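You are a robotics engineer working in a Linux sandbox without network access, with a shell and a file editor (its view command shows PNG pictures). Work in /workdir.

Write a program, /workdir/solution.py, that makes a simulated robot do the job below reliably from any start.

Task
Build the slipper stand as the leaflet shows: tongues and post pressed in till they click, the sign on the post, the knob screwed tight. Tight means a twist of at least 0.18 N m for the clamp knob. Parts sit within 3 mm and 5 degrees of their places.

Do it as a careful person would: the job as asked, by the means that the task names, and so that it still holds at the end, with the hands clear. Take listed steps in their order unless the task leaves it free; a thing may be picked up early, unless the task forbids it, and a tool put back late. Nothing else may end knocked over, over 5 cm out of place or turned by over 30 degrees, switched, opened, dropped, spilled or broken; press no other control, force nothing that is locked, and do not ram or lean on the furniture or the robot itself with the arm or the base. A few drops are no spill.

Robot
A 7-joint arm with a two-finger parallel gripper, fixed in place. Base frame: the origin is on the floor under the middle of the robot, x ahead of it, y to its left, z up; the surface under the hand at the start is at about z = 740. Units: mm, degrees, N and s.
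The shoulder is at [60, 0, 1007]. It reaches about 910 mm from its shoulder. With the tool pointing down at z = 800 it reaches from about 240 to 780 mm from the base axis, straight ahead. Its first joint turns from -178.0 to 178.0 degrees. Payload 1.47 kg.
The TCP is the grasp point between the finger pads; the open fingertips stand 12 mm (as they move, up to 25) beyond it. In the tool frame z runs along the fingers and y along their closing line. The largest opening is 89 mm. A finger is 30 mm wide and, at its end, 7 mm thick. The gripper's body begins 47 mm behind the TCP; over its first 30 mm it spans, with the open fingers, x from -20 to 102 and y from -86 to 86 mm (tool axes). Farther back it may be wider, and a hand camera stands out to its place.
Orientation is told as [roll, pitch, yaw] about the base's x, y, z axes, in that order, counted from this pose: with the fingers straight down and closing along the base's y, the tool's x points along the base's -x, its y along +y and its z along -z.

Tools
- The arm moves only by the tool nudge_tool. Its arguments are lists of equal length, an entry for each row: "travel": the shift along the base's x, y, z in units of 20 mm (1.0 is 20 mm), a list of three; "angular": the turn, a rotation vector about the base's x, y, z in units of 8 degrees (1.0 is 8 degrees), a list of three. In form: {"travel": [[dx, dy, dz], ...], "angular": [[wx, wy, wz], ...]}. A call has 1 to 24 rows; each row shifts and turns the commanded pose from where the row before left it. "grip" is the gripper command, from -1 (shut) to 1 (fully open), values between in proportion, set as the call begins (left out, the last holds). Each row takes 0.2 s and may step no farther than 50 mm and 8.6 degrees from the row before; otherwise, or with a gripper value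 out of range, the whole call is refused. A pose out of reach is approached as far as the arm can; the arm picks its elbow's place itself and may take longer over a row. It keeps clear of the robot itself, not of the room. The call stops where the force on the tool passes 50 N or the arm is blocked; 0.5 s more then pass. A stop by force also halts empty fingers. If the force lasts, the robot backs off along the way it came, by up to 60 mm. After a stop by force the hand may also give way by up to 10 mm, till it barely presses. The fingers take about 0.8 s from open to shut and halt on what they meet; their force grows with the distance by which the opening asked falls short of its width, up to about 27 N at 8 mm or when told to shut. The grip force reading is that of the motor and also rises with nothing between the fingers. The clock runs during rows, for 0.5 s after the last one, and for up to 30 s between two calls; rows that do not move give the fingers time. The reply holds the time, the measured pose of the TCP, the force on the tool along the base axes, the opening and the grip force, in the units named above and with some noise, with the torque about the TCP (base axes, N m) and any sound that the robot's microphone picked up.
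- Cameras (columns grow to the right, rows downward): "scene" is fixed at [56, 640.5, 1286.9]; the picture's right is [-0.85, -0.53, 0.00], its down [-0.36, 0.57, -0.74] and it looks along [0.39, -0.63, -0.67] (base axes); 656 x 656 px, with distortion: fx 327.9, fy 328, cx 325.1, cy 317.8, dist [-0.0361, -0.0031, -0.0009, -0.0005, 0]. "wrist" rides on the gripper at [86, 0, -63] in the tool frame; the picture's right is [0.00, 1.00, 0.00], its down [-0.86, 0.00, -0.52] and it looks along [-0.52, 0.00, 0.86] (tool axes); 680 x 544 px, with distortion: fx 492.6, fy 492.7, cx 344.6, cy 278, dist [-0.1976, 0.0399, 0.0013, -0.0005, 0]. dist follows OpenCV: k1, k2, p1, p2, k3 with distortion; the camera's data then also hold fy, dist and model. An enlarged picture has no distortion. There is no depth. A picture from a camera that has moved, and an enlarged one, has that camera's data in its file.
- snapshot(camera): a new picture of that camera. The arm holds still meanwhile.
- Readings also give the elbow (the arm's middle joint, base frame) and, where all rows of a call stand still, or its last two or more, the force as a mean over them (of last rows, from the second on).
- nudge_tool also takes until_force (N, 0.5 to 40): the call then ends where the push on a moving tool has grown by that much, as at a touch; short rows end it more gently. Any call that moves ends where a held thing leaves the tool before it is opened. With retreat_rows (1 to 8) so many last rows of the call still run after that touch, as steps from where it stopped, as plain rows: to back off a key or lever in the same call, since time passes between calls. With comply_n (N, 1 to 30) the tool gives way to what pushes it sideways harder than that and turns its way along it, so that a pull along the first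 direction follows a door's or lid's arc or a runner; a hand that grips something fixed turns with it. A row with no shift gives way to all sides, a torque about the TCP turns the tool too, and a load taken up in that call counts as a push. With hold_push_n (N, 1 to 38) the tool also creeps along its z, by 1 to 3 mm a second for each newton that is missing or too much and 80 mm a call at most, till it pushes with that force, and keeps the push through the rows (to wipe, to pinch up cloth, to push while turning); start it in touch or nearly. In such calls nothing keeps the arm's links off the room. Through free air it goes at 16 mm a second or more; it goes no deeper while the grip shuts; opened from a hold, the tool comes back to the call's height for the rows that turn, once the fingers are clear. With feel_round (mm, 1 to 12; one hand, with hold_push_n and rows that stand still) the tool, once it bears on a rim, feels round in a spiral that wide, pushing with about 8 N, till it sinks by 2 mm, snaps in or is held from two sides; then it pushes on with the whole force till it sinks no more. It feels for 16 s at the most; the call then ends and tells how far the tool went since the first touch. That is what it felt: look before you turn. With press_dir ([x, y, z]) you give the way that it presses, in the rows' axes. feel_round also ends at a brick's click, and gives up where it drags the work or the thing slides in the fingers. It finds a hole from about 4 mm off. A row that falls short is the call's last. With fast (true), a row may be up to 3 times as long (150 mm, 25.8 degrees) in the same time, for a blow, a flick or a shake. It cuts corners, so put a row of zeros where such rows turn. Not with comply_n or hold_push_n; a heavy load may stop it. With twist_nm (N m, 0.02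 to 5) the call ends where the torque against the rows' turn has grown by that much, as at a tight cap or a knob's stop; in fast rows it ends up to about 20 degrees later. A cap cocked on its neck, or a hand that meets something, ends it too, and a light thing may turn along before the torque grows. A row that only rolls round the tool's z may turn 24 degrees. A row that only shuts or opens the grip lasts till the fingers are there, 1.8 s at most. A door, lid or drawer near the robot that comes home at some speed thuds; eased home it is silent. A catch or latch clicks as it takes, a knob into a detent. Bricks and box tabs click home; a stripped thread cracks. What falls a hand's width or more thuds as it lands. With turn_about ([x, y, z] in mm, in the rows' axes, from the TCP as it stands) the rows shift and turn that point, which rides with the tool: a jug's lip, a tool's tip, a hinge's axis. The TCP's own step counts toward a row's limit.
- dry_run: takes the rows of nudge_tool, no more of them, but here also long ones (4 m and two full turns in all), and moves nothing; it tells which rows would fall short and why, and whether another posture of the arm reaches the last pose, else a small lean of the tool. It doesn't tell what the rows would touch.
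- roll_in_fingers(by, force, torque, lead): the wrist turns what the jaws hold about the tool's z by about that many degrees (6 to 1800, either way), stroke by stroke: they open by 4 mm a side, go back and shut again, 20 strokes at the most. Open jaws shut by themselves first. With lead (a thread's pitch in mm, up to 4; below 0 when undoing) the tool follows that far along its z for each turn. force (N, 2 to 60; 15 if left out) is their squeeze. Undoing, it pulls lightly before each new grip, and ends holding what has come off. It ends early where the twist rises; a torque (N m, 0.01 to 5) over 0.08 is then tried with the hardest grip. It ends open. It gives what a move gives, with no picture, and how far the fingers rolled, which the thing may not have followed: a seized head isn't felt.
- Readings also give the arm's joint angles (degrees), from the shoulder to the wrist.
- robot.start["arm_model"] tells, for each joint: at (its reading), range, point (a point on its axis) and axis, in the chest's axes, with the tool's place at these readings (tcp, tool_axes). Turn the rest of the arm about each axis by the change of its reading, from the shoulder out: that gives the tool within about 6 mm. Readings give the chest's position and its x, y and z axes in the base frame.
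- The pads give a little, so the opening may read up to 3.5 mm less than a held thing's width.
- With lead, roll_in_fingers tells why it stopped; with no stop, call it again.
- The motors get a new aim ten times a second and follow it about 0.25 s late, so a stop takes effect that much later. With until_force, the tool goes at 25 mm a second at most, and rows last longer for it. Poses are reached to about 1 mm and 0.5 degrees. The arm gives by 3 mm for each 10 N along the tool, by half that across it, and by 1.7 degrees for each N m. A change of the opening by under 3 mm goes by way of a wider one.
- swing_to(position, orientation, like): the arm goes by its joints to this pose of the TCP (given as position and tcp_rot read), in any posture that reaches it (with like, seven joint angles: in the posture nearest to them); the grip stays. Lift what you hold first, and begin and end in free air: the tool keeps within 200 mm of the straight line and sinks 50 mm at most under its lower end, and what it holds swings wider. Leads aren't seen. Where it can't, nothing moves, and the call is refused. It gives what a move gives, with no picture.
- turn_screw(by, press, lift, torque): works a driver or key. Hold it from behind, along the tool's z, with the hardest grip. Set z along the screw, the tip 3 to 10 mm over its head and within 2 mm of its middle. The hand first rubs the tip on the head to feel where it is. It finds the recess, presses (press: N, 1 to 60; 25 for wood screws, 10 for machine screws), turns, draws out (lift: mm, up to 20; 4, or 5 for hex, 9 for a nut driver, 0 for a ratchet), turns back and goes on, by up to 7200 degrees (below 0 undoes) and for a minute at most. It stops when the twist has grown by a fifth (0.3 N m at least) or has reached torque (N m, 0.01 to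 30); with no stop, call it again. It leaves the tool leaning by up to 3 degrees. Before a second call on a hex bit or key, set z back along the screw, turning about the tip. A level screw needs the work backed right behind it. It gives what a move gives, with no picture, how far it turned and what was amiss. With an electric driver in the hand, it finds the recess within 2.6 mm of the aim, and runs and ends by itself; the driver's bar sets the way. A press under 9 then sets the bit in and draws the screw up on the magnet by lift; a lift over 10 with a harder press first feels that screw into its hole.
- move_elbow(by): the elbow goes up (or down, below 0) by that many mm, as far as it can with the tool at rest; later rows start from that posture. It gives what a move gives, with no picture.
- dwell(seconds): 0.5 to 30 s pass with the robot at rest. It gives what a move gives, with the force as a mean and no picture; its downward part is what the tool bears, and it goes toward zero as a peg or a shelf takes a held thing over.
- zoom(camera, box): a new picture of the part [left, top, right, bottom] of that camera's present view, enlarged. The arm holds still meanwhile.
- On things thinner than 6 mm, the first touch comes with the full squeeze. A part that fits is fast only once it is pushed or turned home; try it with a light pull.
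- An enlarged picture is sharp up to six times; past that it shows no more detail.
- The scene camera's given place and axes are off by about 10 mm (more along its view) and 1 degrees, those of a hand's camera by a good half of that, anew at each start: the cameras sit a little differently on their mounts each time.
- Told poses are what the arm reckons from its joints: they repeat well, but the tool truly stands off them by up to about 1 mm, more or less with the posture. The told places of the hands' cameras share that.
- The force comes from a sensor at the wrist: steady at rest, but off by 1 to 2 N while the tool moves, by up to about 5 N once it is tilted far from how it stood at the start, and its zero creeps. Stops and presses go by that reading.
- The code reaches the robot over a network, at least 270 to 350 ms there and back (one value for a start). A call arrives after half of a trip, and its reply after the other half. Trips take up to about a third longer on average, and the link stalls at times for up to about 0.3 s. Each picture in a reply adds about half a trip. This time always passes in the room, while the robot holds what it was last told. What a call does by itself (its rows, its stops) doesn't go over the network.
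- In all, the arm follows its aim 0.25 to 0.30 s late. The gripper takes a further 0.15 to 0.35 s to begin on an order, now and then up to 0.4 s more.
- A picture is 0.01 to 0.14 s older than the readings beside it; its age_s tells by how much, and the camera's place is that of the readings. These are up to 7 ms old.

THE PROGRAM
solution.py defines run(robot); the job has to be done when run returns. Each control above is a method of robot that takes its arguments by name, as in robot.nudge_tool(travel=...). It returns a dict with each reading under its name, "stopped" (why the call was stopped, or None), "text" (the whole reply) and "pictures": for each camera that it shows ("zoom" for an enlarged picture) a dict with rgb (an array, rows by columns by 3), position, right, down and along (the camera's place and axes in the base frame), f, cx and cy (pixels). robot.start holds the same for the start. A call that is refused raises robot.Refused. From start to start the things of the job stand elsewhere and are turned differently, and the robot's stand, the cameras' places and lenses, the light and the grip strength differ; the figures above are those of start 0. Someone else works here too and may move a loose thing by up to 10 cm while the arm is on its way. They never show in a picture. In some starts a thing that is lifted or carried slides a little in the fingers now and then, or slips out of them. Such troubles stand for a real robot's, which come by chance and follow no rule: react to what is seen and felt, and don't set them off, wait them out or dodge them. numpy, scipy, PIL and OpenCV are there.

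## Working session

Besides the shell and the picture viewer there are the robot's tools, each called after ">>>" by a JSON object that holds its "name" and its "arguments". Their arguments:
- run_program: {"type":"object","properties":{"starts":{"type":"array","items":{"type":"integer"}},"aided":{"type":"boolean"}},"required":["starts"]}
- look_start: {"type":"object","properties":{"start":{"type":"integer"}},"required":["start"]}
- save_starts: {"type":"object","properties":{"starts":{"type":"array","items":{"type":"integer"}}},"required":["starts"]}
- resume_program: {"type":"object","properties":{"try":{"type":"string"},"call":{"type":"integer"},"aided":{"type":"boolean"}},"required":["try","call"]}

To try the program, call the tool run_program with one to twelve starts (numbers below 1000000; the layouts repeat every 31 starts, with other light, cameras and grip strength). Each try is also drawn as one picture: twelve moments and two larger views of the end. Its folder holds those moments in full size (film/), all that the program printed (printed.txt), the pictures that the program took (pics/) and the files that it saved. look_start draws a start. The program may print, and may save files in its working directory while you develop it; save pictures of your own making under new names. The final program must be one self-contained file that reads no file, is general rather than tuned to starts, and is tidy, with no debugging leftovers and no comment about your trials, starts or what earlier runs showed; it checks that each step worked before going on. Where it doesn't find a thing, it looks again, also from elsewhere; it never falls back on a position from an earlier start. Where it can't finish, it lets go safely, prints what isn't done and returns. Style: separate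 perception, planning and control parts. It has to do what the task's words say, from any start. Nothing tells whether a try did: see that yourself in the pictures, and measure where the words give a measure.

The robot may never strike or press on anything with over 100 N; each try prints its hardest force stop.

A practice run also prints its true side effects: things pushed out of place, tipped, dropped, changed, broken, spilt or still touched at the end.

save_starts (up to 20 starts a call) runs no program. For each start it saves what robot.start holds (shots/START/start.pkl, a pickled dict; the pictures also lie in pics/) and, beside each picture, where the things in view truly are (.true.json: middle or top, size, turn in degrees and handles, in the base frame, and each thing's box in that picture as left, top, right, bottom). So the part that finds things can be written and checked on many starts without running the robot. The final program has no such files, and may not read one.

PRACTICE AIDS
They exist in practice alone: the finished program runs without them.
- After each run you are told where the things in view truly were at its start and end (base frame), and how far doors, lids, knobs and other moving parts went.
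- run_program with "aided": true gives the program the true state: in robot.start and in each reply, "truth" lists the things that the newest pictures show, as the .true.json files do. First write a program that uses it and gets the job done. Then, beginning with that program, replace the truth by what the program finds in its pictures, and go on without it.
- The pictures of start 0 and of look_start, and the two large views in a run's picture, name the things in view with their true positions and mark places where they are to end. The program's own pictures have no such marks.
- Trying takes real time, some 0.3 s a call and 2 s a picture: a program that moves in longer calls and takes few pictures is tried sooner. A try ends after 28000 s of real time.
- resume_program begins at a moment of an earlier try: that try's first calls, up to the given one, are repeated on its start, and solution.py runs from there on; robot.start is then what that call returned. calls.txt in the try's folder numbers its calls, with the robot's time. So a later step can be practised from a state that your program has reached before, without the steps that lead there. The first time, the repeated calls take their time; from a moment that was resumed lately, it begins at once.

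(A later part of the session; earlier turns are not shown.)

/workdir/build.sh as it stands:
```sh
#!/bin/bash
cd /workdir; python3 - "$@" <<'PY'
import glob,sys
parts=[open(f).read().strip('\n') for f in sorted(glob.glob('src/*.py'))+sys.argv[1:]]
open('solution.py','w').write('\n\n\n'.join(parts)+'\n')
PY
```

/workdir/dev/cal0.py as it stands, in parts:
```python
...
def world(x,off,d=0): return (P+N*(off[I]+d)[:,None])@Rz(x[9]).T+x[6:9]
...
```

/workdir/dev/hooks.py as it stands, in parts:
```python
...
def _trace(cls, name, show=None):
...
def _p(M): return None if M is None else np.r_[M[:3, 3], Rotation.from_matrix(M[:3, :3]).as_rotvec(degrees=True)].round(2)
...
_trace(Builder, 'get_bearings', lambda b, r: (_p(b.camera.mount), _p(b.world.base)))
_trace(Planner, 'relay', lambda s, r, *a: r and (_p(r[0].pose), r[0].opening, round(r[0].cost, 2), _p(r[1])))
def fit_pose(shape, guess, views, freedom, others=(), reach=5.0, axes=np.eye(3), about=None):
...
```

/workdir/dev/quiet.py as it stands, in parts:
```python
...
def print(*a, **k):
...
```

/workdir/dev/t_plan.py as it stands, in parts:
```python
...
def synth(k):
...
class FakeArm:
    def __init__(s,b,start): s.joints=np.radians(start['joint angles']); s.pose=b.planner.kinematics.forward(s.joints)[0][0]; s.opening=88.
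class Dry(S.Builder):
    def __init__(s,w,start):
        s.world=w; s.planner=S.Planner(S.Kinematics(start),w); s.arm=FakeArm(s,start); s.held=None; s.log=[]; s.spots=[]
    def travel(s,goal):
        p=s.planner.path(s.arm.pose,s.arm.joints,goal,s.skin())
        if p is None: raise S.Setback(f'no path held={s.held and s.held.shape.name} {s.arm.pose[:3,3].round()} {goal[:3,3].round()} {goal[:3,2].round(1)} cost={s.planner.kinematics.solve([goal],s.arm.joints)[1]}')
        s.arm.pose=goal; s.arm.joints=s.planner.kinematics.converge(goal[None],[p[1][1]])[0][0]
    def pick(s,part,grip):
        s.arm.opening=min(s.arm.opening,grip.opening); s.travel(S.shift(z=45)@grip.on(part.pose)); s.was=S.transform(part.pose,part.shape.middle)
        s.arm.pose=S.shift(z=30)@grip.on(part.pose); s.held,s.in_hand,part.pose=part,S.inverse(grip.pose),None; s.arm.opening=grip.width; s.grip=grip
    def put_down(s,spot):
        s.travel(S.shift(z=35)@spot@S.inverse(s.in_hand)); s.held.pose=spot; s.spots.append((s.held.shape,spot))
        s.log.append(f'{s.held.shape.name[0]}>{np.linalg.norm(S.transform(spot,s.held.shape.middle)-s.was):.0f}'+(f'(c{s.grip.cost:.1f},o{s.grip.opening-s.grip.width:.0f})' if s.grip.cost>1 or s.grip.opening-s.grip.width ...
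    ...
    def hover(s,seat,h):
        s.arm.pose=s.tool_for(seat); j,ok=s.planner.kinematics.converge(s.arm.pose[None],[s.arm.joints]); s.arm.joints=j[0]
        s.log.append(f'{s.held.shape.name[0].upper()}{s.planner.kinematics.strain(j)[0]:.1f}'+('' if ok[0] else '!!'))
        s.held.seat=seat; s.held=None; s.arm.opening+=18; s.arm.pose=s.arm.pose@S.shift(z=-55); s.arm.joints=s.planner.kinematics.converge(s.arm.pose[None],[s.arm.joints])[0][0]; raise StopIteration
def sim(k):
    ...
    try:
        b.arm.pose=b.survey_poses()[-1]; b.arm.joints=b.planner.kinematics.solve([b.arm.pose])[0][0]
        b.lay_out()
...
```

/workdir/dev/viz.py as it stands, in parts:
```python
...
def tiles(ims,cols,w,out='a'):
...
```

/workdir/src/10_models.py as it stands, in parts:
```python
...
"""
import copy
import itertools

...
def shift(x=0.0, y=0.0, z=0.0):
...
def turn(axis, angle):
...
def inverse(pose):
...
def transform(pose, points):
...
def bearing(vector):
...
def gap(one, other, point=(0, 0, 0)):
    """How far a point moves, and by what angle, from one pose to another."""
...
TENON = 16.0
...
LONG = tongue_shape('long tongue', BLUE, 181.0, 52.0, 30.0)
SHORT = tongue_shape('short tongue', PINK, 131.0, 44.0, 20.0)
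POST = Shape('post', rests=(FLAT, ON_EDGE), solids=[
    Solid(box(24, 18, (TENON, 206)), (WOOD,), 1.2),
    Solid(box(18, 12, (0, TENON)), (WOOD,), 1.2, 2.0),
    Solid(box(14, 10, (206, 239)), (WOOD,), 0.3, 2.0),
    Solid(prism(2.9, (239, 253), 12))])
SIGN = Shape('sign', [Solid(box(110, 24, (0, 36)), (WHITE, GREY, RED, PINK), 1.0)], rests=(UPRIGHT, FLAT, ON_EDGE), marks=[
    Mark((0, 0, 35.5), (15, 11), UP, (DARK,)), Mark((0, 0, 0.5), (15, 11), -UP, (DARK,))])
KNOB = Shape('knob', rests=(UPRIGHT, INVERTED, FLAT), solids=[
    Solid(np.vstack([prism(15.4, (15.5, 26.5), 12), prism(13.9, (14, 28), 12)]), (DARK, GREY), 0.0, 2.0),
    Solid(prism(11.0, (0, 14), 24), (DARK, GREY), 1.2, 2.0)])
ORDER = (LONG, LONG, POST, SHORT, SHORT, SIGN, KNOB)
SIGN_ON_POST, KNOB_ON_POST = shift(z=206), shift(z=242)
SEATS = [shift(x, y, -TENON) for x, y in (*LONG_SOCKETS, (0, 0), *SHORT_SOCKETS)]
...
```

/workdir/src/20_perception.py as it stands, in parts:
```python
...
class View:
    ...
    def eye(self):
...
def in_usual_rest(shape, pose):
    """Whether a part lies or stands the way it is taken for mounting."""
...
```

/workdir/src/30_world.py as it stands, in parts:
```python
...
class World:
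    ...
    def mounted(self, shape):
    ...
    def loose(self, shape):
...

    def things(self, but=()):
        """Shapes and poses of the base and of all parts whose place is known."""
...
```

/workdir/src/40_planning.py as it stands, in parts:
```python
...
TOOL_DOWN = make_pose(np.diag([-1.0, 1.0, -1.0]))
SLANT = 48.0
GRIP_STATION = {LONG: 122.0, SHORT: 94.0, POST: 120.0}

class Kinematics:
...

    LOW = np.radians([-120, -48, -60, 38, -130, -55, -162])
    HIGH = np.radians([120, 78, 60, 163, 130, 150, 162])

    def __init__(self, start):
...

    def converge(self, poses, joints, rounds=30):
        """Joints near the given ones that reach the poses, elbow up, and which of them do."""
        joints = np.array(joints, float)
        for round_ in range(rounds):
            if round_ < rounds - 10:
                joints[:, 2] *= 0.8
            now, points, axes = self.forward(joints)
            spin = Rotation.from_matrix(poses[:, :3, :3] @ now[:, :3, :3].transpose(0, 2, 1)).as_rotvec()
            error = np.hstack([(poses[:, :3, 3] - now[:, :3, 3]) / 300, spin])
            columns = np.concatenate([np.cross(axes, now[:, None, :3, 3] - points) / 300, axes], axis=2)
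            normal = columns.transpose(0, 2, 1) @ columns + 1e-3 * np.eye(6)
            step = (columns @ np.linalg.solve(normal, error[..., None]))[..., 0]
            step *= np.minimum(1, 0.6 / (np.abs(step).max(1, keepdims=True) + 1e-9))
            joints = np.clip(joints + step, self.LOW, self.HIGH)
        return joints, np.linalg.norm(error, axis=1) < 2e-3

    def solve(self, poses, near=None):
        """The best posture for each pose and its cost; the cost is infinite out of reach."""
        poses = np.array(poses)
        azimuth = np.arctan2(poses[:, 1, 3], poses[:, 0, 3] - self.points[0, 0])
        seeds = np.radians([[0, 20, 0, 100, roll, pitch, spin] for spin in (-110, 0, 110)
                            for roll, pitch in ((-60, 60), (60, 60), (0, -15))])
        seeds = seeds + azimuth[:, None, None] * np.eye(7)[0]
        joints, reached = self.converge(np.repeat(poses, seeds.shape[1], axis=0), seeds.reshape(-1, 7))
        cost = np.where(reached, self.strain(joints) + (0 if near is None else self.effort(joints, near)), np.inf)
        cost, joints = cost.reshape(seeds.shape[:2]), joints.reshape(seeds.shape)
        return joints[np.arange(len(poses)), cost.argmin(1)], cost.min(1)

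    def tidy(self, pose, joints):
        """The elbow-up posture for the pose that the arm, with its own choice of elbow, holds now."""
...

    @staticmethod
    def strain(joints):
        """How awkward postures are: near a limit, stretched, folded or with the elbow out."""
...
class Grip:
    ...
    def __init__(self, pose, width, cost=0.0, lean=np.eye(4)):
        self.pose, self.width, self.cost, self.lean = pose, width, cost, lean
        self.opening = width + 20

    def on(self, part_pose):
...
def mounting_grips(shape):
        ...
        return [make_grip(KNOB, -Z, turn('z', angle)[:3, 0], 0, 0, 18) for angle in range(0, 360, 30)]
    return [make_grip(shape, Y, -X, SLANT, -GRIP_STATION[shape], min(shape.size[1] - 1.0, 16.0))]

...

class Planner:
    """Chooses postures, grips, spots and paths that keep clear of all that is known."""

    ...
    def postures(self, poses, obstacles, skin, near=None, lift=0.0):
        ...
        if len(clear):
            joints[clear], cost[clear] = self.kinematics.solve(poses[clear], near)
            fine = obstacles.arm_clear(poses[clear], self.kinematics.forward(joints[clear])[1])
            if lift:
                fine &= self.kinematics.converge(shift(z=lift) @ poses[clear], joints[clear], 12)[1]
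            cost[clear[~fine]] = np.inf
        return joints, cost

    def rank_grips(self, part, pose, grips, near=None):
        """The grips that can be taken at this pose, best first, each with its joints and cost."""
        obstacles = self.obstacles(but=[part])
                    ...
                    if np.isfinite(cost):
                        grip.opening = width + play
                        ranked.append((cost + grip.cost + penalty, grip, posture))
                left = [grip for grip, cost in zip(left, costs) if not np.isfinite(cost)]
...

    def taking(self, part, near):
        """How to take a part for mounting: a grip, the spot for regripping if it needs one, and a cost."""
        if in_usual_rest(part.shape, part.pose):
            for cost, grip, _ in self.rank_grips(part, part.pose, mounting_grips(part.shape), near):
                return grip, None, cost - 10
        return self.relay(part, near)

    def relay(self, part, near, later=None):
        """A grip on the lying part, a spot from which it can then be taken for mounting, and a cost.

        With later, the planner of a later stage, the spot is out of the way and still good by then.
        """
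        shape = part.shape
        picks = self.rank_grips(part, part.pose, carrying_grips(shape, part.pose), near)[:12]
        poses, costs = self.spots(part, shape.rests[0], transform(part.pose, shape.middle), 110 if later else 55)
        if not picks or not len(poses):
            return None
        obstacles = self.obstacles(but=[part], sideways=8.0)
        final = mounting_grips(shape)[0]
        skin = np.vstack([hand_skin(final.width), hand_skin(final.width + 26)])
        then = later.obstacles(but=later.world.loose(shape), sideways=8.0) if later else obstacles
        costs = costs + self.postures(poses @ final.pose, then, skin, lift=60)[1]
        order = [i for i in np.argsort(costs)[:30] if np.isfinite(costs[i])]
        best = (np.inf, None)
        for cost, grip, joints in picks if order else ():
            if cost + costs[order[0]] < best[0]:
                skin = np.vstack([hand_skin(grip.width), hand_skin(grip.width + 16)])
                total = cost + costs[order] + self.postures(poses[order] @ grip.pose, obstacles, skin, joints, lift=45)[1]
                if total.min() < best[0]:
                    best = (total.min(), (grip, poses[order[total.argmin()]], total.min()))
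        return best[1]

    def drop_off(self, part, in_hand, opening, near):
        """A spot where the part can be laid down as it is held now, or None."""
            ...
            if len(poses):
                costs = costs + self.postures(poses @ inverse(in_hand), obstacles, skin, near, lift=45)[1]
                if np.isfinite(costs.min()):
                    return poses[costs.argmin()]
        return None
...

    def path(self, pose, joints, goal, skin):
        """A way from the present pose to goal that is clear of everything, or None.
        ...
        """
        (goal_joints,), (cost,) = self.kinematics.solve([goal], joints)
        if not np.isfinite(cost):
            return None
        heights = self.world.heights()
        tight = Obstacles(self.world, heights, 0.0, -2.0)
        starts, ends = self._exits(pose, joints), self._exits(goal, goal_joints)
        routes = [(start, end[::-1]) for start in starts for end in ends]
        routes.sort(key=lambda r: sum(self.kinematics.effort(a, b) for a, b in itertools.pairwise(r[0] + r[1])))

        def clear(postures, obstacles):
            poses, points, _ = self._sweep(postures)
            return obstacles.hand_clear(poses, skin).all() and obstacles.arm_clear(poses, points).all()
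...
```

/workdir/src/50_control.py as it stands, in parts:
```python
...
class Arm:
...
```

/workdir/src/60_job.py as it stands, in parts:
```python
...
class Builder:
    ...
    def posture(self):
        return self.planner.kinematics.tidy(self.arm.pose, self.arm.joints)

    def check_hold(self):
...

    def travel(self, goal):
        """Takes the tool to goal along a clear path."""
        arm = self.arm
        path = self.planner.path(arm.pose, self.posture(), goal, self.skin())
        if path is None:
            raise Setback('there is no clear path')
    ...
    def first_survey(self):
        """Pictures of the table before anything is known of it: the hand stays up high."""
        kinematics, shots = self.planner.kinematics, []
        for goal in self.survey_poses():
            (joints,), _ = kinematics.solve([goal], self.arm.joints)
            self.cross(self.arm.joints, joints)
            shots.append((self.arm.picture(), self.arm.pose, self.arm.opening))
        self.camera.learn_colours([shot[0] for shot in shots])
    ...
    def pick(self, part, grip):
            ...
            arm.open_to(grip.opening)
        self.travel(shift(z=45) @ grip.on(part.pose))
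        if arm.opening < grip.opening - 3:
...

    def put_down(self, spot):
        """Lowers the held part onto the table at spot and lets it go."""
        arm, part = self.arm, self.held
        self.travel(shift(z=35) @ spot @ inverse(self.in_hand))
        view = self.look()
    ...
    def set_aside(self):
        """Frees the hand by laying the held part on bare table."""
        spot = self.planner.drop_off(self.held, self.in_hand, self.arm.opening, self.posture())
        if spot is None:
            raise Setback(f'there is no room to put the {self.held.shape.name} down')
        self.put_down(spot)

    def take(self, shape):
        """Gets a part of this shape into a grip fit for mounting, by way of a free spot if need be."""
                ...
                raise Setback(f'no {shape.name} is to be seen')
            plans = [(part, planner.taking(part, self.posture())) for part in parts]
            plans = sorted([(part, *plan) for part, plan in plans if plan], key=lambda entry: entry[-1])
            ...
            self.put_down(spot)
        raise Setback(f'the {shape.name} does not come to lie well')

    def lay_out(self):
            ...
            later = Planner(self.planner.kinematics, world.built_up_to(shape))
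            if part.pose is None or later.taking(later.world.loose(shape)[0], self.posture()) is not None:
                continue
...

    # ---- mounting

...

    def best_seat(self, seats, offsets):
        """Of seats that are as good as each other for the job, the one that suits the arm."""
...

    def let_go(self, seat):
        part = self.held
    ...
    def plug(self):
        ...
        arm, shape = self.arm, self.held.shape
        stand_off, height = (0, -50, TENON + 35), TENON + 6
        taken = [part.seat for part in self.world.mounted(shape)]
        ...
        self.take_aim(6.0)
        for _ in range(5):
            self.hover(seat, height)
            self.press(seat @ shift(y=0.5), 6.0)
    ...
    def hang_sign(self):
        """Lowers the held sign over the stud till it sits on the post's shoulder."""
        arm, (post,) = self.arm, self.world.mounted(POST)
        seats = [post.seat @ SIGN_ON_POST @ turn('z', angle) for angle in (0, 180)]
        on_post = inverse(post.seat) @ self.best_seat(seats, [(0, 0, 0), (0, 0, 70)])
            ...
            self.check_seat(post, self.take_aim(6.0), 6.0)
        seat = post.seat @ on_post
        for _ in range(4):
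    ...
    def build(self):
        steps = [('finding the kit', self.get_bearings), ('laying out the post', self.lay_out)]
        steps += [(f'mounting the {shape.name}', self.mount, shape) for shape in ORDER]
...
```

```bash
cd /workdir; python3 - <<'EOF'
p='/workdir/src/40_planning.py'; s=open(p).read()
a=s.index('    def converge(self'); b=s.index('    def solve(self')
s=s[:a]+'''    def converge(self, poses, joints, rounds=30):
        """Joints near the given ones that reach the poses, as easily as they can, and which of them do."""
        joints = np.array(joints, float)
        for round_ in range(rounds):
            if round_ < rounds - 8:
                joints -= self.EASING * (joints - np.clip(joints, -self.EASY, self.EASY))
            now, points, axes = self.forward(joints)
            spin = Rotation.from_matrix(poses[:, :3, :3] @ now[:, :3, :3].transpose(0, 2, 1)).as_rotvec()
            error = np.hstack([(poses[:, :3, 3] - now[:, :3, 3]) / 300, spin])
            columns = np.concatenate([np.cross(axes, now[:, None, :3, 3] - points) / 300, axes], axis=2)
            for _ in range(2):
                normal = columns.transpose(0, 2, 1) @ columns + 1e-3 * np.eye(6)
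                step = (columns @ np.linalg.solve(normal, error[..., None]))[..., 0]
                columns[((joints <= self.LOW) & (step < 0)) | ((joints >= self.HIGH) & (step > 0))] = 0
            step *= np.minimum(1, 0.6 / (np.abs(step).max(1, keepdims=True) + 1e-9))
            joints = np.clip(joints + step, self.LOW, self.HIGH)
        return joints, np.linalg.norm(error, axis=1) < 2e-3

'''+s[b:]
s=s.replace('''    LOW = np.radians([-120, -48, -60, 38, -130, -55, -162])
    HIGH = np.radians([120, 78, 60, 163, 130, 150, 162])
''','''    LOW = np.radians([-130, -55, -75, 31, -155, -70, -162])
    HIGH = np.radians([130, 80, 75, 163, 155, 150, 162])
    EASY = np.radians([130, 80, 0, 163, 110, 150, 135])
    EASING = np.array([0, 0, 0.2, 0, 0.5, 0, 0.5])
''')
s=s.replace('''        seeds = np.radians([[0, 20, 0, 100, roll, pitch, spin] for spin in (-110, 0, 110)
                            for roll, pitch in ((-60, 60), (60, 60), (0, -15))])
''','''        seeds = np.radians([[0, 20, 0, 100, roll, pitch, spin] for spin in (-110, 0, 110)
                            for roll, pitch in ((-60, 60), (60, 60), (0, -20))]
                           + [[-25 * side, 20, 30 * side, 110, roll * side, 30, spin * side]
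                              for side in (-1, 1) for roll, spin in ((-50, -130), (-50, 130))])
''')
open(p,'w').write(s)
EOF
./build.sh; cd dev; cat > t_reach.py <<'EOF'
from t_plan import *
np.set_printoptions(precision=0)
for k in [int(a) for a in sys.argv[1:]] or range(31):
    w,start,_,_=synth(k); K=S.Kinematics(start); out=[]
    for n,(sh,seat) in enumerate(zip(S.ORDER,S.SEATS)):
        P=S.Planner(K,w.built_up_to(sh)); ob=P.obstacles(); best=(np.inf,None); why=''
        gs=S.mounting_grips(sh)
        for g in gs[:1] if sh is not S.KNOB else gs[::3]:
          for a in (0,180):
            offs=[(0,0,0),(0,-50,51)] if n<5 else [(0,0,0),(0,0,60 if sh is S.SIGN else 35)]
            ps=np.array([w.base@seat@S.turn('z',a)@S.shift(*o)@g.pose for o in offs])
            hc=ob.hand_clear(ps,S.hand_skin(g.width)).all(); j,c=K.solve(ps); ac=ob.arm_clear(ps,K.forward(j)[1]).all()
            if hc: why+=f'{"i" if not np.isfinite(c.max()) else "a" if not ac else ""}'
            if hc and ac and c.max()<best[0]: best=(c.max(),j[c.argmax()])
        out.append(f'{best[0]:.1f}'+(why if best[1] is None else str(np.degrees(best[1]).round().astype(int).tolist()).replace(' ','') if best[0]>3.5 else ''))
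    print(k,w.base[:2,3],round(S.bearing(w.base[:3,0])),*out)
EOF
python3 t_reach.py
```

```text
0 [685.  95.] -82 0.3 0.4 1.3 1.9 2.2 0.2 0.3
1 [639. -98.] -88 0.8 0.3 0.9 3.3 1.0 0.0 0.0
2 [ 635. -105.] -86 0.8 0.3 0.8 2.8 0.8 0.0 0.0
3 [645.  89.] -93 0.3 0.7 0.9 1.0 3.2 0.0 0.0
4 [613.  20.] -88 1.0 1.0 3.3 3.2 3.3 0.0 0.0
5 [546.  53.] -2 0.0 0.0 0.0 0.0 0.0 0.0 0.0
6 [535.  26.] -180 0.0 0.0 0.0 0.0 0.0 0.0 0.0
7 [636. -59.] -96 0.8 0.7 2.4 2.9 2.9 0.0 0.0
8 [416.   8.] -24 0.0 0.0 0.8 5.0[-83,-32,48,163,65,78,33] 0.0 0.0 0.0
9 [436. -59.] -62 0.0 0.0 5.1[-60,-7,4,149,-120,-51,-128] inf 1.4 0.0 0.0
10 [595.   1.] -92 1.2 1.8 3.4 2.9 4.3[10,5,-13,136,148,3,31] 0.0 0.0
11 [571. -27.] 19 0.0 0.0 0.0 0.0 infi 0.0 0.0
12 [456.  10.] -117 0.5 0.0 4.7[35,-12,9,153,117,-43,121] 2.4 inf 0.0 0.0
13 [606.  -1.] -95 0.9 2.0 2.4 2.2 5.5[26,7,-29,134,154,2,30] 0.0 0.0
14 [579.  -8.] -1 0.0 0.0 0.0 0.0 0.0 0.0 0.0
15 [503.  20.] 3 0.0 0.0 0.0 0.0 0.0 0.0 0.0
16 [467.  42.] -159 0.0 0.0 0.0 0.0 0.4 0.0 0.0
17 [ 439. -149.] 1 0.0 0.0 0.0 0.0 0.0 0.0 0.0
18 [555.  25.] -174 0.0 0.0 0.0 0.0 0.0 0.0 0.0
19 [503. -69.] 3 0.0 0.0 0.0 0.0 0.0 0.0 0.0
20 [502.   1.] -161 0.0 0.0 0.0 0.0 0.2 0.0 0.0
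21 [546. -29.] 7 0.0 0.0 0.0 0.0 0.0 0.0 0.0
22 [513. -59.] -127 0.2 2.0 1.5 0.8 5.4[25,-13,7,161,108,-39,131] 0.0 0.0
23 [615.   3.] -96 0.7 1.9 1.9 1.9 6.0[36,10,-37,132,152,2,36] 0.0 0.0
24 [456. -49.] -166 0.0 0.0 0.1 0.0 1.0 0.0 0.0
25 [ 645. -202.] -89 0.4 0.1 0.3 1.4 0.4 0.0 0.0
26 [638.  23.] -88 0.8 0.7 2.4 2.8 3.0 0.0 0.0
27 [ 422. -158.] 159 0.0 0.0 0.0 0.0 0.0 0.0 0.0
28 [ 442. -110.] -34 0.0 0.0 0.0 0.8 0.0 0.0 0.0
29 [428.  68.] -19 0.0 0.0 0.7 6.2[-78,-38,55,163,73,81,35] 0.0 0.0 0.0
30 [493.  72.] 167 0.0 0.0 0.0 0.0 0.0 0.0 0.0
```

```bash
cd /workdir/dev; sed -i 's/gs=S.mounting_grips(sh)/gs=S.mounting_grips(sh) if n>4 else [S.make_grip(sh,S.Y,-S.X,float(os.environ["SL"]),-S.GRIP_STATION[sh],min(sh.size[1]-1,16))]/; s/(0,-50,51)/(0,-20,51)/; 1a import os' t_reach.py; for sl in 48 60; do echo $sl; SL=$sl python3 t_reach.py 0 1 4 8 9 10 11 12 13 22 23 29; done
```

```text
48
0 [685.  95.] -82 0.4 0.6 1.3 1.9 2.2 0.2 0.3
1 [639. -98.] -88 0.8 0.3 0.9 3.3 1.0 0.0 0.0
4 [613.  20.] -88 1.0 1.0 3.3 3.2 3.3 0.0 0.0
8 [416.   8.] -24 0.0 0.0 0.8 5.0[-83,-32,48,163,65,78,33] 0.0 0.0 0.0
9 [436. -59.] -62 0.0 0.0 3.6[-56,-39,25,163,71,55,74] inf 1.2 0.0 0.0
10 [595.   1.] -92 1.2 1.8 3.4 2.9 4.3[10,5,-13,136,148,3,31] 0.0 0.0
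11 [571. -27.] 19 0.0 0.0 0.0 0.0 0.7 0.0 0.0
12 [456.  10.] -117 0.0 0.0 4.1[42,-10,-3,151,112,-42,120] 2.0 inf 0.0 0.0
13 [606.  -1.] -95 0.9 2.0 2.4 2.2 5.5[26,7,-29,134,154,2,30] 0.0 0.0
22 [513. -59.] -127 0.2 0.1 1.0 0.5 4.5[19,-10,7,159,103,-36,130] 0.0 0.0
23 [615.   3.] -96 0.7 1.9 1.9 1.9 6.0[36,10,-37,132,152,2,36] 0.0 0.0
29 [428.  68.] -19 0.0 0.0 0.7 6.2[-78,-38,55,163,73,81,35] 0.0 0.0 0.0
60
0 [685.  95.] -82 2.4 2.7 4.8[-33,13,41,122,-24,19,-162] 2.1 2.6 0.2 0.3
1 [639. -98.] -88 3.2 0.6 1.4 2.7 0.1 0.0 0.0
4 [613.  20.] -88 2.8 2.9 7.7[66,-9,-66,139,-24,16,-162] 2.0 2.1 0.0 0.0
8 [416.   8.] -24 0.0 0.0 0.8 6.3[-37,4,-2,144,-139,-48,-137] 0.0 0.0 0.0
9 [436. -59.] -62 0.0 0.0 2.0 6.1[-52,-19,9,155,-133,-45,-107] 1.0 0.0 0.0
10 [595.   1.] -92 2.2 7.1[11,20,-28,100,-155,-36,-28] 4.4[36,-9,-37,143,-20,15,-162] 1.5 2.7 0.0 0.0
11 [571. -27.] 19 0.0 0.0 0.0 0.0 0.0 0.0 0.0
12 [456.  10.] -117 0.0 0.0 2.2 1.4 5.8[46,-23,-16,156,129,-41,96] 0.0 0.0
13 [606.  -1.] -95 1.5 8.3[-44,26,52,99,143,-38,29] 3.2 0.9 3.8[-33,-11,29,151,26,10,157] 0.0 0.0
22 [513. -59.] -127 0.0 0.0 0.5 0.2 4.6[33,-41,-39,163,-67,44,-99] 0.0 0.0
23 [615.   3.] -96 1.3 8.0[62,9,-68,131,23,17,162] 2.8 0.6 4.6[-37,-10,34,150,23,9,162] 0.0 0.0
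29 [428.  68.] -19 0.0 0.0 0.7 5.7[-26,4,-1,144,-136,-46,-134] 0.0 0.0 0.0
```

```bash
cd /workdir; python3 - <<'EOF'
p='/workdir/src/40_planning.py'; s=open(p).read()
s=s.replace('''    def solve(self, poses, near=None):
        """The best posture for each pose and its cost; the cost is infinite out of reach."""
        poses = np.array(poses)
''','''    def solutions(self, poses, near=None):
        """Several postures for each pose and their costs; the cost is infinite for a miss."""
''')
s=s.replace('''        cost, joints = cost.reshape(seeds.shape[:2]), joints.reshape(seeds.shape)
        return joints[np.arange(len(poses)), cost.argmin(1)], cost.min(1)
''','''        return joints.reshape(seeds.shape), cost.reshape(seeds.shape[:2])

    def solve(self, pose, near):
        """The best posture for a pose, or None."""
        (joints,), (cost,) = self.solutions(pose[None], near)
        return joints[cost.argmin()] if np.isfinite(cost.min()) else None
''')
a=s.index('    def tidy(self'); b=s.index('    @staticmethod\n    def strain')
s=s[:a]+'''    def adapt(self, pose, joints):
        """The posture for a pose that is akin to the given one, or None."""
        (adapted,), (reached,) = self.converge(pose[None], [joints], 40)
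        return adapted if reached else None

'''+s[b:]
s=s.replace('''            joints[clear], cost[clear] = self.kinematics.solve(poses[clear], near)
            fine = obstacles.arm_clear(poses[clear], self.kinematics.forward(joints[clear])[1])
            if lift:
                fine &= self.kinematics.converge(shift(z=lift) @ poses[clear], joints[clear], 12)[1]
            cost[clear[~fine]] = np.inf
        return joints, cost
''','''            options, costs = self.kinematics.solutions(poses[clear], near)
            row, column = np.nonzero(np.isfinite(costs))
            if len(row):
                fine = obstacles.arm_clear(poses[clear[row]], self.kinematics.forward(options[row, column])[1])
                if lift:
                    raised, reached = self.kinematics.converge(shift(z=lift) @ poses[clear[row]], options[row, column], 14)
                    fine &= reached & (np.abs(raised - options[row, column]).max(1) < 0.8)
                costs[row[~fine], column[~fine]] = np.inf
            joints[clear], cost[clear] = options[np.arange(len(clear)), costs.argmin(1)], costs.min(1)
        return joints, cost

    def best_seat(self, shape, in_hand, opening, near=None):
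        """The free seat that suits the arm best for a part held like this: seat, joints and cost."""
        seats = self.world.free_seats(shape)
        poses = [self.world.base @ seat @ inverse(in_hand) for seat in seats]
        skin = np.vstack([hand_skin(opening), hand_skin(opening + 18)])
        joints, costs = self.postures(poses, self.obstacles(), skin, near, lift=APPROACH[shape])
        return seats[costs.argmin()], joints[costs.argmin()], costs.min()

    def final_grips(self, shape):
        """The mounting grips with which a seat can be reached."""
        grips = mounting_grips(shape)
        if shape in GRIP_STATION:
            for grip in grips:
                grip.cost += self.best_seat(shape, inverse(grip.pose), grip.width)[2]
        return [grip for grip in grips if np.isfinite(grip.cost)]
''')
s=s.replace('''        """The grips that can be taken at this pose, best first, each with its joints and cost."""''','''        """The grips that can be taken at this pose, best first, each with its cost."""''')
s=s.replace('''                        grip.opening = width + play
                        ranked.append((cost + grip.cost + penalty, grip, posture))''','''                        grip.opening, grip.joints = width + play, posture
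                        ranked.append((cost + grip.cost + penalty, grip))''')
s=s.replace('''        self.opening = width + 20
''','''        self.opening, self.joints = width + 20, None
''')
a=s.index('    def taking(self'); b=s.index('    def drop_off')
s=s[:a]+'''    def taking(self, part, near):
        """The next move towards mounting a part, or None."""
        finals = self.final_grips(part.shape)
        direct = self.rank_grips(part, part.pose, finals, near) if in_usual_rest(part.shape, part.pose) else []
        moves = [Move(part, grip, None, None, cost) for cost, grip in direct[:1]]
        if not moves or moves[0].cost > min(grip.cost for grip in finals) + 4:
            moves.append(self.relay(part, near, finals, self.obstacles(but=[part], sideways=8.0)))
        return min(filter(None, moves), key=lambda move: move.cost, default=None)

    def relay(self, part, near, finals, obstacles_then, berth=55):
        """A move to a spot at which one of the final grips can then be taken, or None."""
        shape = part.shape
        picks = self.rank_grips(part, part.pose, carrying_grips(shape, part.pose), near)[:12]
        poses, costs = self.spots(part, shape.rests[0], transform(part.pose, shape.middle), berth)
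        if not picks or not finals or not len(poses):
            return None
        skin = np.vstack([hand_skin(finals[0].width), hand_skin(finals[0].width + 26)])
        costs += np.min([grip.cost + self.postures(poses @ grip.pose, obstacles_then, skin, lift=60)[1]
                         for grip in finals[:2]], axis=0)
        order = [i for i in np.argsort(costs)[:30] if np.isfinite(costs[i])]
        obstacles, best = self.obstacles(but=[part], sideways=8.0), None
        for cost, grip in picks if order else ():
            if best is None or cost + costs[order[0]] < best.cost:
                skin = np.vstack([hand_skin(grip.width), hand_skin(grip.width + 16)])
                joints, placing = self.postures(poses[order] @ grip.pose, obstacles, skin, grip.joints, lift=45)
                total = cost + costs[order] + placing
                if total.min() < (best.cost if best else np.inf):
                    best = Move(part, grip, poses[order[total.argmin()]], joints[total.argmin()], total.min())
        return best

'''+s[b:]
s=s.replace('''                costs = costs + self.postures(poses @ inverse(in_hand), obstacles, skin, near, lift=45)[1]
                if np.isfinite(costs.min()):
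                    return poses[costs.argmin()]''','''                joints, placing = self.postures(poses @ inverse(in_hand), obstacles, skin, near, lift=45)
                best = (costs + placing).argmin()
                if np.isfinite(placing[best]):
                    return poses[best], joints[best]''')
s=s.replace('''class Planner:
''','''# A part is taken with a grip; to be regripped it is laid at spot, with the arm at joints.
Move = collections.namedtuple('Move', 'part grip spot joints cost')


class Planner:
''')
s=s.replace('''    def path(self, pose, joints, goal, skin):''','''    def path(self, pose, joints, goal, skin, like=None):''')
s=s.replace('''        (goal_joints,), (cost,) = self.kinematics.solve([goal], joints)
        if not np.isfinite(cost):
            return None
        heights = self.world.heights()
        tight = Obstacles(self.world, heights, 0.0, -2.0)
''','''        heights = self.world.heights()
        tight = Obstacles(self.world, heights, 0.0, -2.0)
        goal_joints = None if like is None else self.kinematics.adapt(goal, like)
        if goal_joints is None:
            (goal_joints,), (cost,) = self.postures([goal], tight, skin, joints)
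            if not np.isfinite(cost):
                return None
''')
s=s.replace('''SLANT = 48.0
''','''SLANTS = (48.0, 60.0)
APPROACH = {LONG: 51.0, SHORT: 51.0, POST: 51.0, SIGN: 62.0, KNOB: 38.0}
''')
s=s.replace('''    return [make_grip(shape, Y, -X, SLANT, -GRIP_STATION[shape], min(shape.size[1] - 1.0, 16.0))]''','''    return [make_grip(shape, Y, -X, slant, -GRIP_STATION[shape], min(shape.size[1] - 1.0, 16.0), (slant - SLANTS[0]) / 10)
            for slant in SLANTS]''')
open(p,'w').write(s)

p='/workdir/src/10_models.py'; s=open(p).read()
s=s.replace("import copy\n","import collections\nimport copy\n")
open(p,'w').write(s)
p='/workdir/src/30_world.py'; s=open(p).read()
s=s.replace('''    def things(self, but=()):''','''    def free_seats(self, shape):
        """Where a part of this shape may go, in each of the turns that look alike."""
        if shape in (SIGN, KNOB):
            seats = [self.mounted(POST)[0].seat @ (SIGN_ON_POST if shape is SIGN else KNOB_ON_POST)]
        else:
            seats = [seat for seat, owner in zip(SEATS, ORDER)
                     if owner is shape and all(gap(seat, part.seat)[0] > 5 for part in self.mounted(shape))]
        return [seat @ turn('z', angle) for seat in seats for angle in range(0, 360, 30 if shape is KNOB else 180)]

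    def things(self, but=()):''')
open(p,'w').write(s)

p='/workdir/src/60_job.py'; s=open(p).read()
s=s.replace('''        return self.planner.kinematics.tidy(self.arm.pose, self.arm.joints)
''','''        """The arm's joints, as the planner's model has them for the present pose."""
        joints = self.planner.kinematics.adapt(self.arm.pose, self.arm.joints)
        return self.arm.joints if joints is None else joints
''')
s=s.replace('''    def travel(self, goal):
        """Takes the tool to goal along a clear path."""''','''    def travel(self, goal, like=None):
        """Takes the tool to goal along a clear path; like is a posture to keep to there."""''').replace("goal, self.skin())\n        if path","goal, self.skin(), like)\n        if path")
s=s.replace('''            (joints,), _ = kinematics.solve([goal], self.arm.joints)
            self.cross(self.arm.joints, joints)
''','''            self.cross(self.arm.joints, self.planner.kinematics.solve(goal, self.arm.joints))
''').replace("kinematics, shots = self.planner.kinematics, []","shots = []")
s=s.replace("self.travel(shift(z=45) @ grip.on(part.pose))","self.travel(shift(z=45) @ grip.on(part.pose), grip.joints)")
s=s.replace("def put_down(self, spot):","def put_down(self, spot, joints):").replace("self.travel(shift(z=35) @ spot @ inverse(self.in_hand))","self.travel(shift(z=35) @ spot @ inverse(self.in_hand), joints)")
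s=s.replace('''        spot = self.planner.drop_off(self.held, self.in_hand, self.arm.opening, self.posture())
        if spot is None:''','''        place = self.planner.drop_off(self.held, self.in_hand, self.arm.opening, self.posture())
        if place is None:''').replace('''down')
        self.put_down(spot)''','''down')
        self.put_down(*place)''')
a=s.index("            plans = [(part, planner.taking"); b=s.index("        raise Setback(f'the {shape.name} does not come to lie well')")
s=s[:a]+'''            moves = [planner.taking(part, self.posture()) for part in parts]
            move = min(filter(None, moves), key=lambda move: move.cost, default=None)
            if move is None:
                raise Setback(f'there is no way to take the {shape.name}')
            self.make(move)
            if self.held:
                return
'''+s[b:]
s=s.replace('''    def take(self, shape):''','''    def make(self, move):
        self.pick(move.part, move.grip)
        if move.spot is not None:
            self.put_down(move.spot, move.joints)

    def take(self, shape):''')
a=s.index("            if part.pose is None or later.taking"); b=s.index("    # ---- mounting")
s=s[:a]+'''            (twin,) = later.world.loose(shape)
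            if part.pose is not None and later.taking(twin, self.posture()) is None:
                move = self.planner.relay(part, self.posture(), later.final_grips(shape), later.obstacles([twin], 8.0), 110)
                if move:
                    self.make(move)

'''+s[b:]
a=s.index("    def best_seat(self"); b=s.index("    def let_go")
s=s[:a]+'''    def approach(self):
        """Brings the held part high over the best free seat, and tells which that is."""
        shape = self.held.shape
        seat, joints, cost = self.planner.best_seat(shape, self.in_hand, self.arm.opening, self.posture())
        if not np.isfinite(cost):
            raise Setback(f'the place of the {shape.name} is out of reach')
        self.travel(self.tool_for(seat, (0, 0, APPROACH[shape])), joints)
        self.take_aim(6.0)
        return seat

'''+s[b:]
a=s.index("        stand_off, height = "); b=s.index("        for _ in range(5):\n            self.hover(seat, height)")
s=s[:a]+"        seat, height = self.approach(), TENON + 6\n"+s[b:]
a=s.index("        seats = [post.seat @ SIGN_ON_POST"); b=s.index("        seat = post.seat @ on_post")
s=s[:a]+'''        on_post = inverse(post.seat) @ self.approach()
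        beside = min((arm.pose @ shift(-25, side) for side in (45, -45)), key=lambda pose: np.hypot(*pose[:2, 3]))
        if arm.straight(beside, 0.5):
            self.check_seat(post, self.take_aim(3.0), 5.0)
'''+s[b:]
a=s.index("        arm, (post,) = self.arm, self.world.mounted(POST)\n        seats = [post.seat @ KNOB_ON_POST"); b=s.index("        for _ in range(5):\n            self.hover(seat, 24)")
s=s[:a]+"        arm, seat = self.arm, self.approach()\n"+s[b:]
s=s.replace("('laying out the post', self.lay_out)","('laying out the parts', self.lay_out)")
open(p,'w').write(s)

p='/workdir/dev/t_plan.py'; s=open(p).read()
s=s.replace("def travel(s,goal):\n        p=s.planner.path(s.arm.pose,s.arm.joints,goal,s.skin())","def travel(s,goal,like=None):\n        p=s.planner.path(s.arm.pose,s.arm.joints,goal,s.skin(),like)").replace(" cost={s.planner.kinematics.solve([goal],s.arm.joints)[1]}","")
s=s.replace("s.travel(S.shift(z=45)@grip.on(part.pose))","s.travel(S.shift(z=45)@grip.on(part.pose),grip.joints)").replace("def put_down(s,spot):","def put_down(s,spot,j):").replace("@S.inverse(s.in_hand)); s.held.pose","@S.inverse(s.in_hand),j); s.held.pose")
s=s.replace("b.planner.kinematics.solve([b.arm.pose])[0][0]","b.planner.kinematics.solve(b.arm.pose,None)")
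s=s.replace("; s.opening=88.","; s.opening=88.\n    def straight(s,*a): return False")
s=s.replace("s.log.append(f'{s.held.shape.name[0].upper()}","s.log.append(f'{s.held.shape.name[0].upper()}{\"*\" if 0.8<s.arm.pose[2,2]*-1<0.9 else \"\"}")
open(p,'w').write(s)
p='/workdir/dev/hooks.py'; s=open(p).read()
s=s.replace("_trace(Planner, 'relay', lambda s, r, *a: r and (_p(r[0].pose), r[0].opening, round(r[0].cost, 2), _p(r[1])))","_trace(Planner, 'taking', lambda s, r, *a: r and (_p(r.grip.pose), r.grip.opening, round(r.cost, 2), _p(r.spot)))")
open(p,'w').write(s)
EOF
./build.sh; cd dev; time OMP_NUM_THREADS=1 python3 t_plan.py
```

```text
0 p>269(c1.5,o26) l>133 L0.4 l>168 L0.4 P0.9 s>99 S2.1 s>117 S2.2 S0.0 K0.0 19s
1 l>109 L0.3 l>245 L1.1 p>301(c0.0,o9) P1.1 s>120 S1.0 s>78 S*1.1 S0.0 K0.0 21s
2 l>80 L0.3 l>198 L0.9 p>261 P0.8 s>35 S0.8 s>121(c0.0,o16) S*0.6 S0.0 K0.0 22s
3 l>118 L0.3 l>229(c1.3,o26) L0.7 p>419(c0.5,o9) P0.9 s>92 S1.0 s>153 S*1.1 S0.0 K0.0 23s
4 l>239 L1.2 l>216(c0.3,o9) L1.2 p>418 P*6.8 s>213 S*0.8 s>103 S7.8 S0.0 K0.0 22s
5 l>78 L0.0 l>109(c0.0,o16) L0.0 P0.0 s>133 S0.0 s>64 S0.0 S0.0 K0.0 17s
6 l>105 L0.0 l>128 L0.0 P0.0 s>53 S0.0 s>50 S0.0 S0.0 K0.0 18s
7 l>33 L0.8 l>199 L0.8 p>272(c0.0,o16) P2.7 s>50 S*0.8 s>167 S*0.9 S0.0 k>334 K0.0 25s
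8 l>98 L0.0 l>143 L0.0 P0.8 s>22 S0.0 s>97 S5.0 S0.0 K0.0 17s
9 l>134 L0.0 l>199 L0.0 p>172 P2.7 s>32 S1.2 s>46 S*5.2 S0.1 K0.0 22s
10 l>62 L1.2 l>76 L1.8 p>374 P4.4 s>133 S*0.5 s>114 S*1.4 S0.0 k>230 K0.0 28s
11 l>70 L0.0 l>190 L0.0 p>361 P0.0 s>67 S0.0 s>93(c0.0,o16) S0.0 S0.0 K0.0 25s
12 l>183 L0.0 l>267 L0.0 P2.6 s>35 S1.7 s>254 S*4.7 S0.0 K0.0 17s
13 l>224 L0.9 l>96 L2.8 p>257 P*6.2 s>123 S2.2 FAIL there is no way to take the short tongue 18s
14 l>100 L0.0 l>92 L0.0 p>424 P0.0 S0.0 s>23 S0.0 S0.0 K0.0 19s
15 l>84 L0.0 l>72 L0.0 P0.0 s>48 S0.0 s>134 S0.0 S0.0 K0.0 15s
16 l>79 L0.0 l>234 L0.0 P0.0 s>2 S0.0 s>42 S0.4 S0.0 K0.0 19s
17 l>87 L0.0 l>253 L0.0 P0.0 s>68 S0.0 s>78 S0.0 S0.0 K0.0 18s
18 l>77 L0.0 l>73 L0.0 p>372 P0.0 s>69 S0.0 s>141 S0.0 S0.0 K0.0 21s
19 l>92 L0.0 l>293 L0.0 p>48 P0.0 s>34 S0.0 s>165 S0.0 S0.0 K0.0 23s
20 l>45 L0.0 l>299 L0.0 P0.0 s>94 S0.0 s>114 S0.2 S0.0 K0.0 15s
21 l>84 L0.0 l>106 L0.0 P0.0 s>67 S0.0 s>66 S0.0 S0.0 K0.0 16s
22 l>157 L0.0 l>47 L0.2 P0.9 s>83 S0.5 s>217 S*2.5 S0.0 k>158 K0.0 20s
23 l>86 L0.7 l>49 L2.2 p>420 P1.9 s>18 S1.9 s>115 S6.0 S0.0 K0.0 24s
24 l>169 L0.0 l>135 L0.0 p>282(c1.3,o26) P0.1 s>80 S0.0 s>118 S1.0 S0.0 k>316(c1.3,o26) K0.0 26s
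25 l>186 L0.1 l>254 L0.4 p>293(c1.6,o9) P0.3 s>96 S0.4 s>187 S1.4 S0.0 K0.0 22s
26 l>80 L0.8 l>175(c0.0,o9) L1.0 p>367 P2.6 s>51 S*0.9 s>54 S*0.8 S0.0 K0.0 23s
27 l>77 L0.0 l>323 L0.0 p>73 P0.0 s>39 S0.0 s>110 S0.0 S0.0 K0.0 20s
28 l>61 L0.0 l>162 L0.0 p>290 P0.0 s>15 S0.0 s>30 S0.8 S0.0 k>293 K0.0 26s
29 l>104 L0.0 l>202 L0.0 P0.7 s>77 S0.0 s>109 S8.5 S0.0 K0.0 17s
30 l>106 L0.0 l>195 L0.0 P0.0 s>73 S0.0 s>29 S0.0 S0.0 K0.0 16s
real	5m24.723s
user	10m31.028s
sys	0m1.304s
```

```bash
cd /workdir/dev; cat > t_dbg.py <<'EOF'
from t_plan import *
old=S.Planner.best_seat
def bs(self,shape,in_hand,opening,near=None):
    r=old(self,shape,in_hand,opening,near); print(shape.name,r[0][:2,3],r[0][0,0],np.degrees(r[1]).round(),round(r[2],1))
    if not np.isfinite(r[2]):
        seat=self.world.free_seats(shape)[0]; p=self.world.base@seat@S.inverse(in_hand); j,c=self.kinematics.solutions(p[None])
        for q,k in zip(j[0],c[0]):
            if np.isfinite(k):
                r2,ok=self.kinematics.converge((S.shift(z=51)@p)[None],[q],14); print('   ',np.degrees(q).round(),round(k,1),np.degrees(r2[0]).round(),ok)
    return r
S.Planner.best_seat=bs
for k in sys.argv[1:]: print(sim(int(k))[0])
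EOF
python3 t_dbg.py 13 | tail -24
```

```text
    [ -15.    9.    7.  128. -123.   -1.  -59.] 2.4 [  -7.   -0.   -2.  139.  -69.   -3. -114.] [ True]
    [ 51.  15. -42. 126. 131.  -3.  67.] 4.9 [  1.   7.  11. 122. 130. -16.  61.] [ True]
    [ -18.    9.   10.  129. -122.   -1.  -61.] 2.4 [  -9.   -0.    1.  139.  -69.   -3. -114.] [ True]
    [ -9.   9.  20. 144.  43. -19. 149.] 2.8 [ -1.   7.  13. 123. 128. -16.  63.] [ True]
    [-10.   9.  20. 144.  43. -19. 148.] 2.8 [ -1.   7.  14. 123. 128. -16.  63.] [ True]
    [ -9.   9.  20. 144.  42. -19. 149.] 2.8 [ -1.   7.  13. 123. 128. -16.  63.] [ True]
    [ -9.   9.  20. 144.  43. -19. 149.] 2.8 [ -1.   7.  14. 123. 128. -16.  63.] [ True]
    [  51.   12.  -55.  147.  -21.  -17. -152.] 6.0 [  24.   -0.  -33.  139.  -69.   -3. -114.] [ True]
    [ -16.    9.    9.  128. -123.   -1.  -60.] 2.4 [  -8.   -0.   -1.  139.  -69.   -3. -114.] [ True]
    [ -7.   9.  18. 144.  41. -19. 150.] 2.8 [ -1.   7.  13. 123. 128. -16.  63.] [ True]
post [0. 0.] 1.0 [-27.  22.  41. 110. 134. -30.  49.] 6.1
post [0. 0.] 1.0 [-27.  22.  41. 110. 134. -30.  49.] 7.3
short tongue [-66. -42.] 1.0 [  -0.    7.    4.  136. -124.    8.  -50.] 2.2
short tongue [-66. -42.] 1.0 [   3.    5.    0.  142.  -51.    5. -122.] 0.2
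short tongue [-66. -42.] 1.0 [  -0.    7.    4.  136. -124.    8.  -50.] 2.2
short tongue [-66. -42.] 1.0 [   3.    5.    0.  142.  -51.    5. -122.] 0.2
short tongue [-66. -42.] 1.0 [  -0.    7.    4.  136. -124.    8.  -50.] 2.2
short tongue [-66. -42.] 1.0 [   3.    5.    0.  142.  -51.    5. -122.] 0.2
short tongue [-66. -42.] 1.0 [  -0.    7.    4.  136. -124.    8.  -50.] 2.2
short tongue [-66. -42.] 1.0 [   3.    5.    0.  142.  -51.    5. -122.] 0.2
short tongue [-66. -42.] 1.0 [  -0.    7.    4.  136. -124.    8.  -50.] 3.6
short tongue [ 66. -42.] 1.0 [ 26.   7. -29. 134. 154.   2.  30.] 5.5
short tongue [ 66. -42.] 1.0 [ 10.   2. -14. 149.  25.  -1. 157.] 3.1
13 l>224 L0.9 l>96 L2.8 p>257 P*6.2 s>123 S2.2 FAIL there is no way to take the short tongue 18s
```

```bash
cd /workdir; python3 - <<'EOF'
p='/workdir/src/40_planning.py'; s=open(p).read()
s=s.replace('''                    raised, reached = self.kinematics.converge(shift(z=lift) @ poses[clear[row]], options[row, column], 14)
                    fine &= reached & (np.abs(raised - options[row, column]).max(1) < 0.8)
''','''                    fine &= self.kinematics.converge(shift(z=lift) @ poses[clear[row]], options[row, column], 12)[1]
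''')
open(p,'w').write(s)
EOF
./build.sh; cd dev; cat > t_dbg.py <<'EOF'
from t_plan import *
old=S.Planner.rank_grips
def bs(self,part,pose,grips,near=None):
    r=old(self,part,pose,grips,near); print(part.shape.name,pose[:2,3],len(grips),len(r)); return r
S.Planner.rank_grips=bs
r=sim(int(sys.argv[1])); print(r[0]); tiles([r[1]],1,800)
EOF
python3 t_dbg.py 13 | tail -8
```

```text
short tongue [512.54 166.29] 2 0
short tongue [512.54 166.29] 28 0
short tongue [ 524.36 -403.72] 2 1
short tongue [512.54 166.29] 2 0
short tongue [512.54 166.29] 28 0
short tongue [512.54 166.29] 2 0
short tongue [512.54 166.29] 28 0
13 l>224 L0.9 l>96 L2.8 p>306 P2.4 s>123 S2.2 FAIL there is no way to take the short tongue 17s
```

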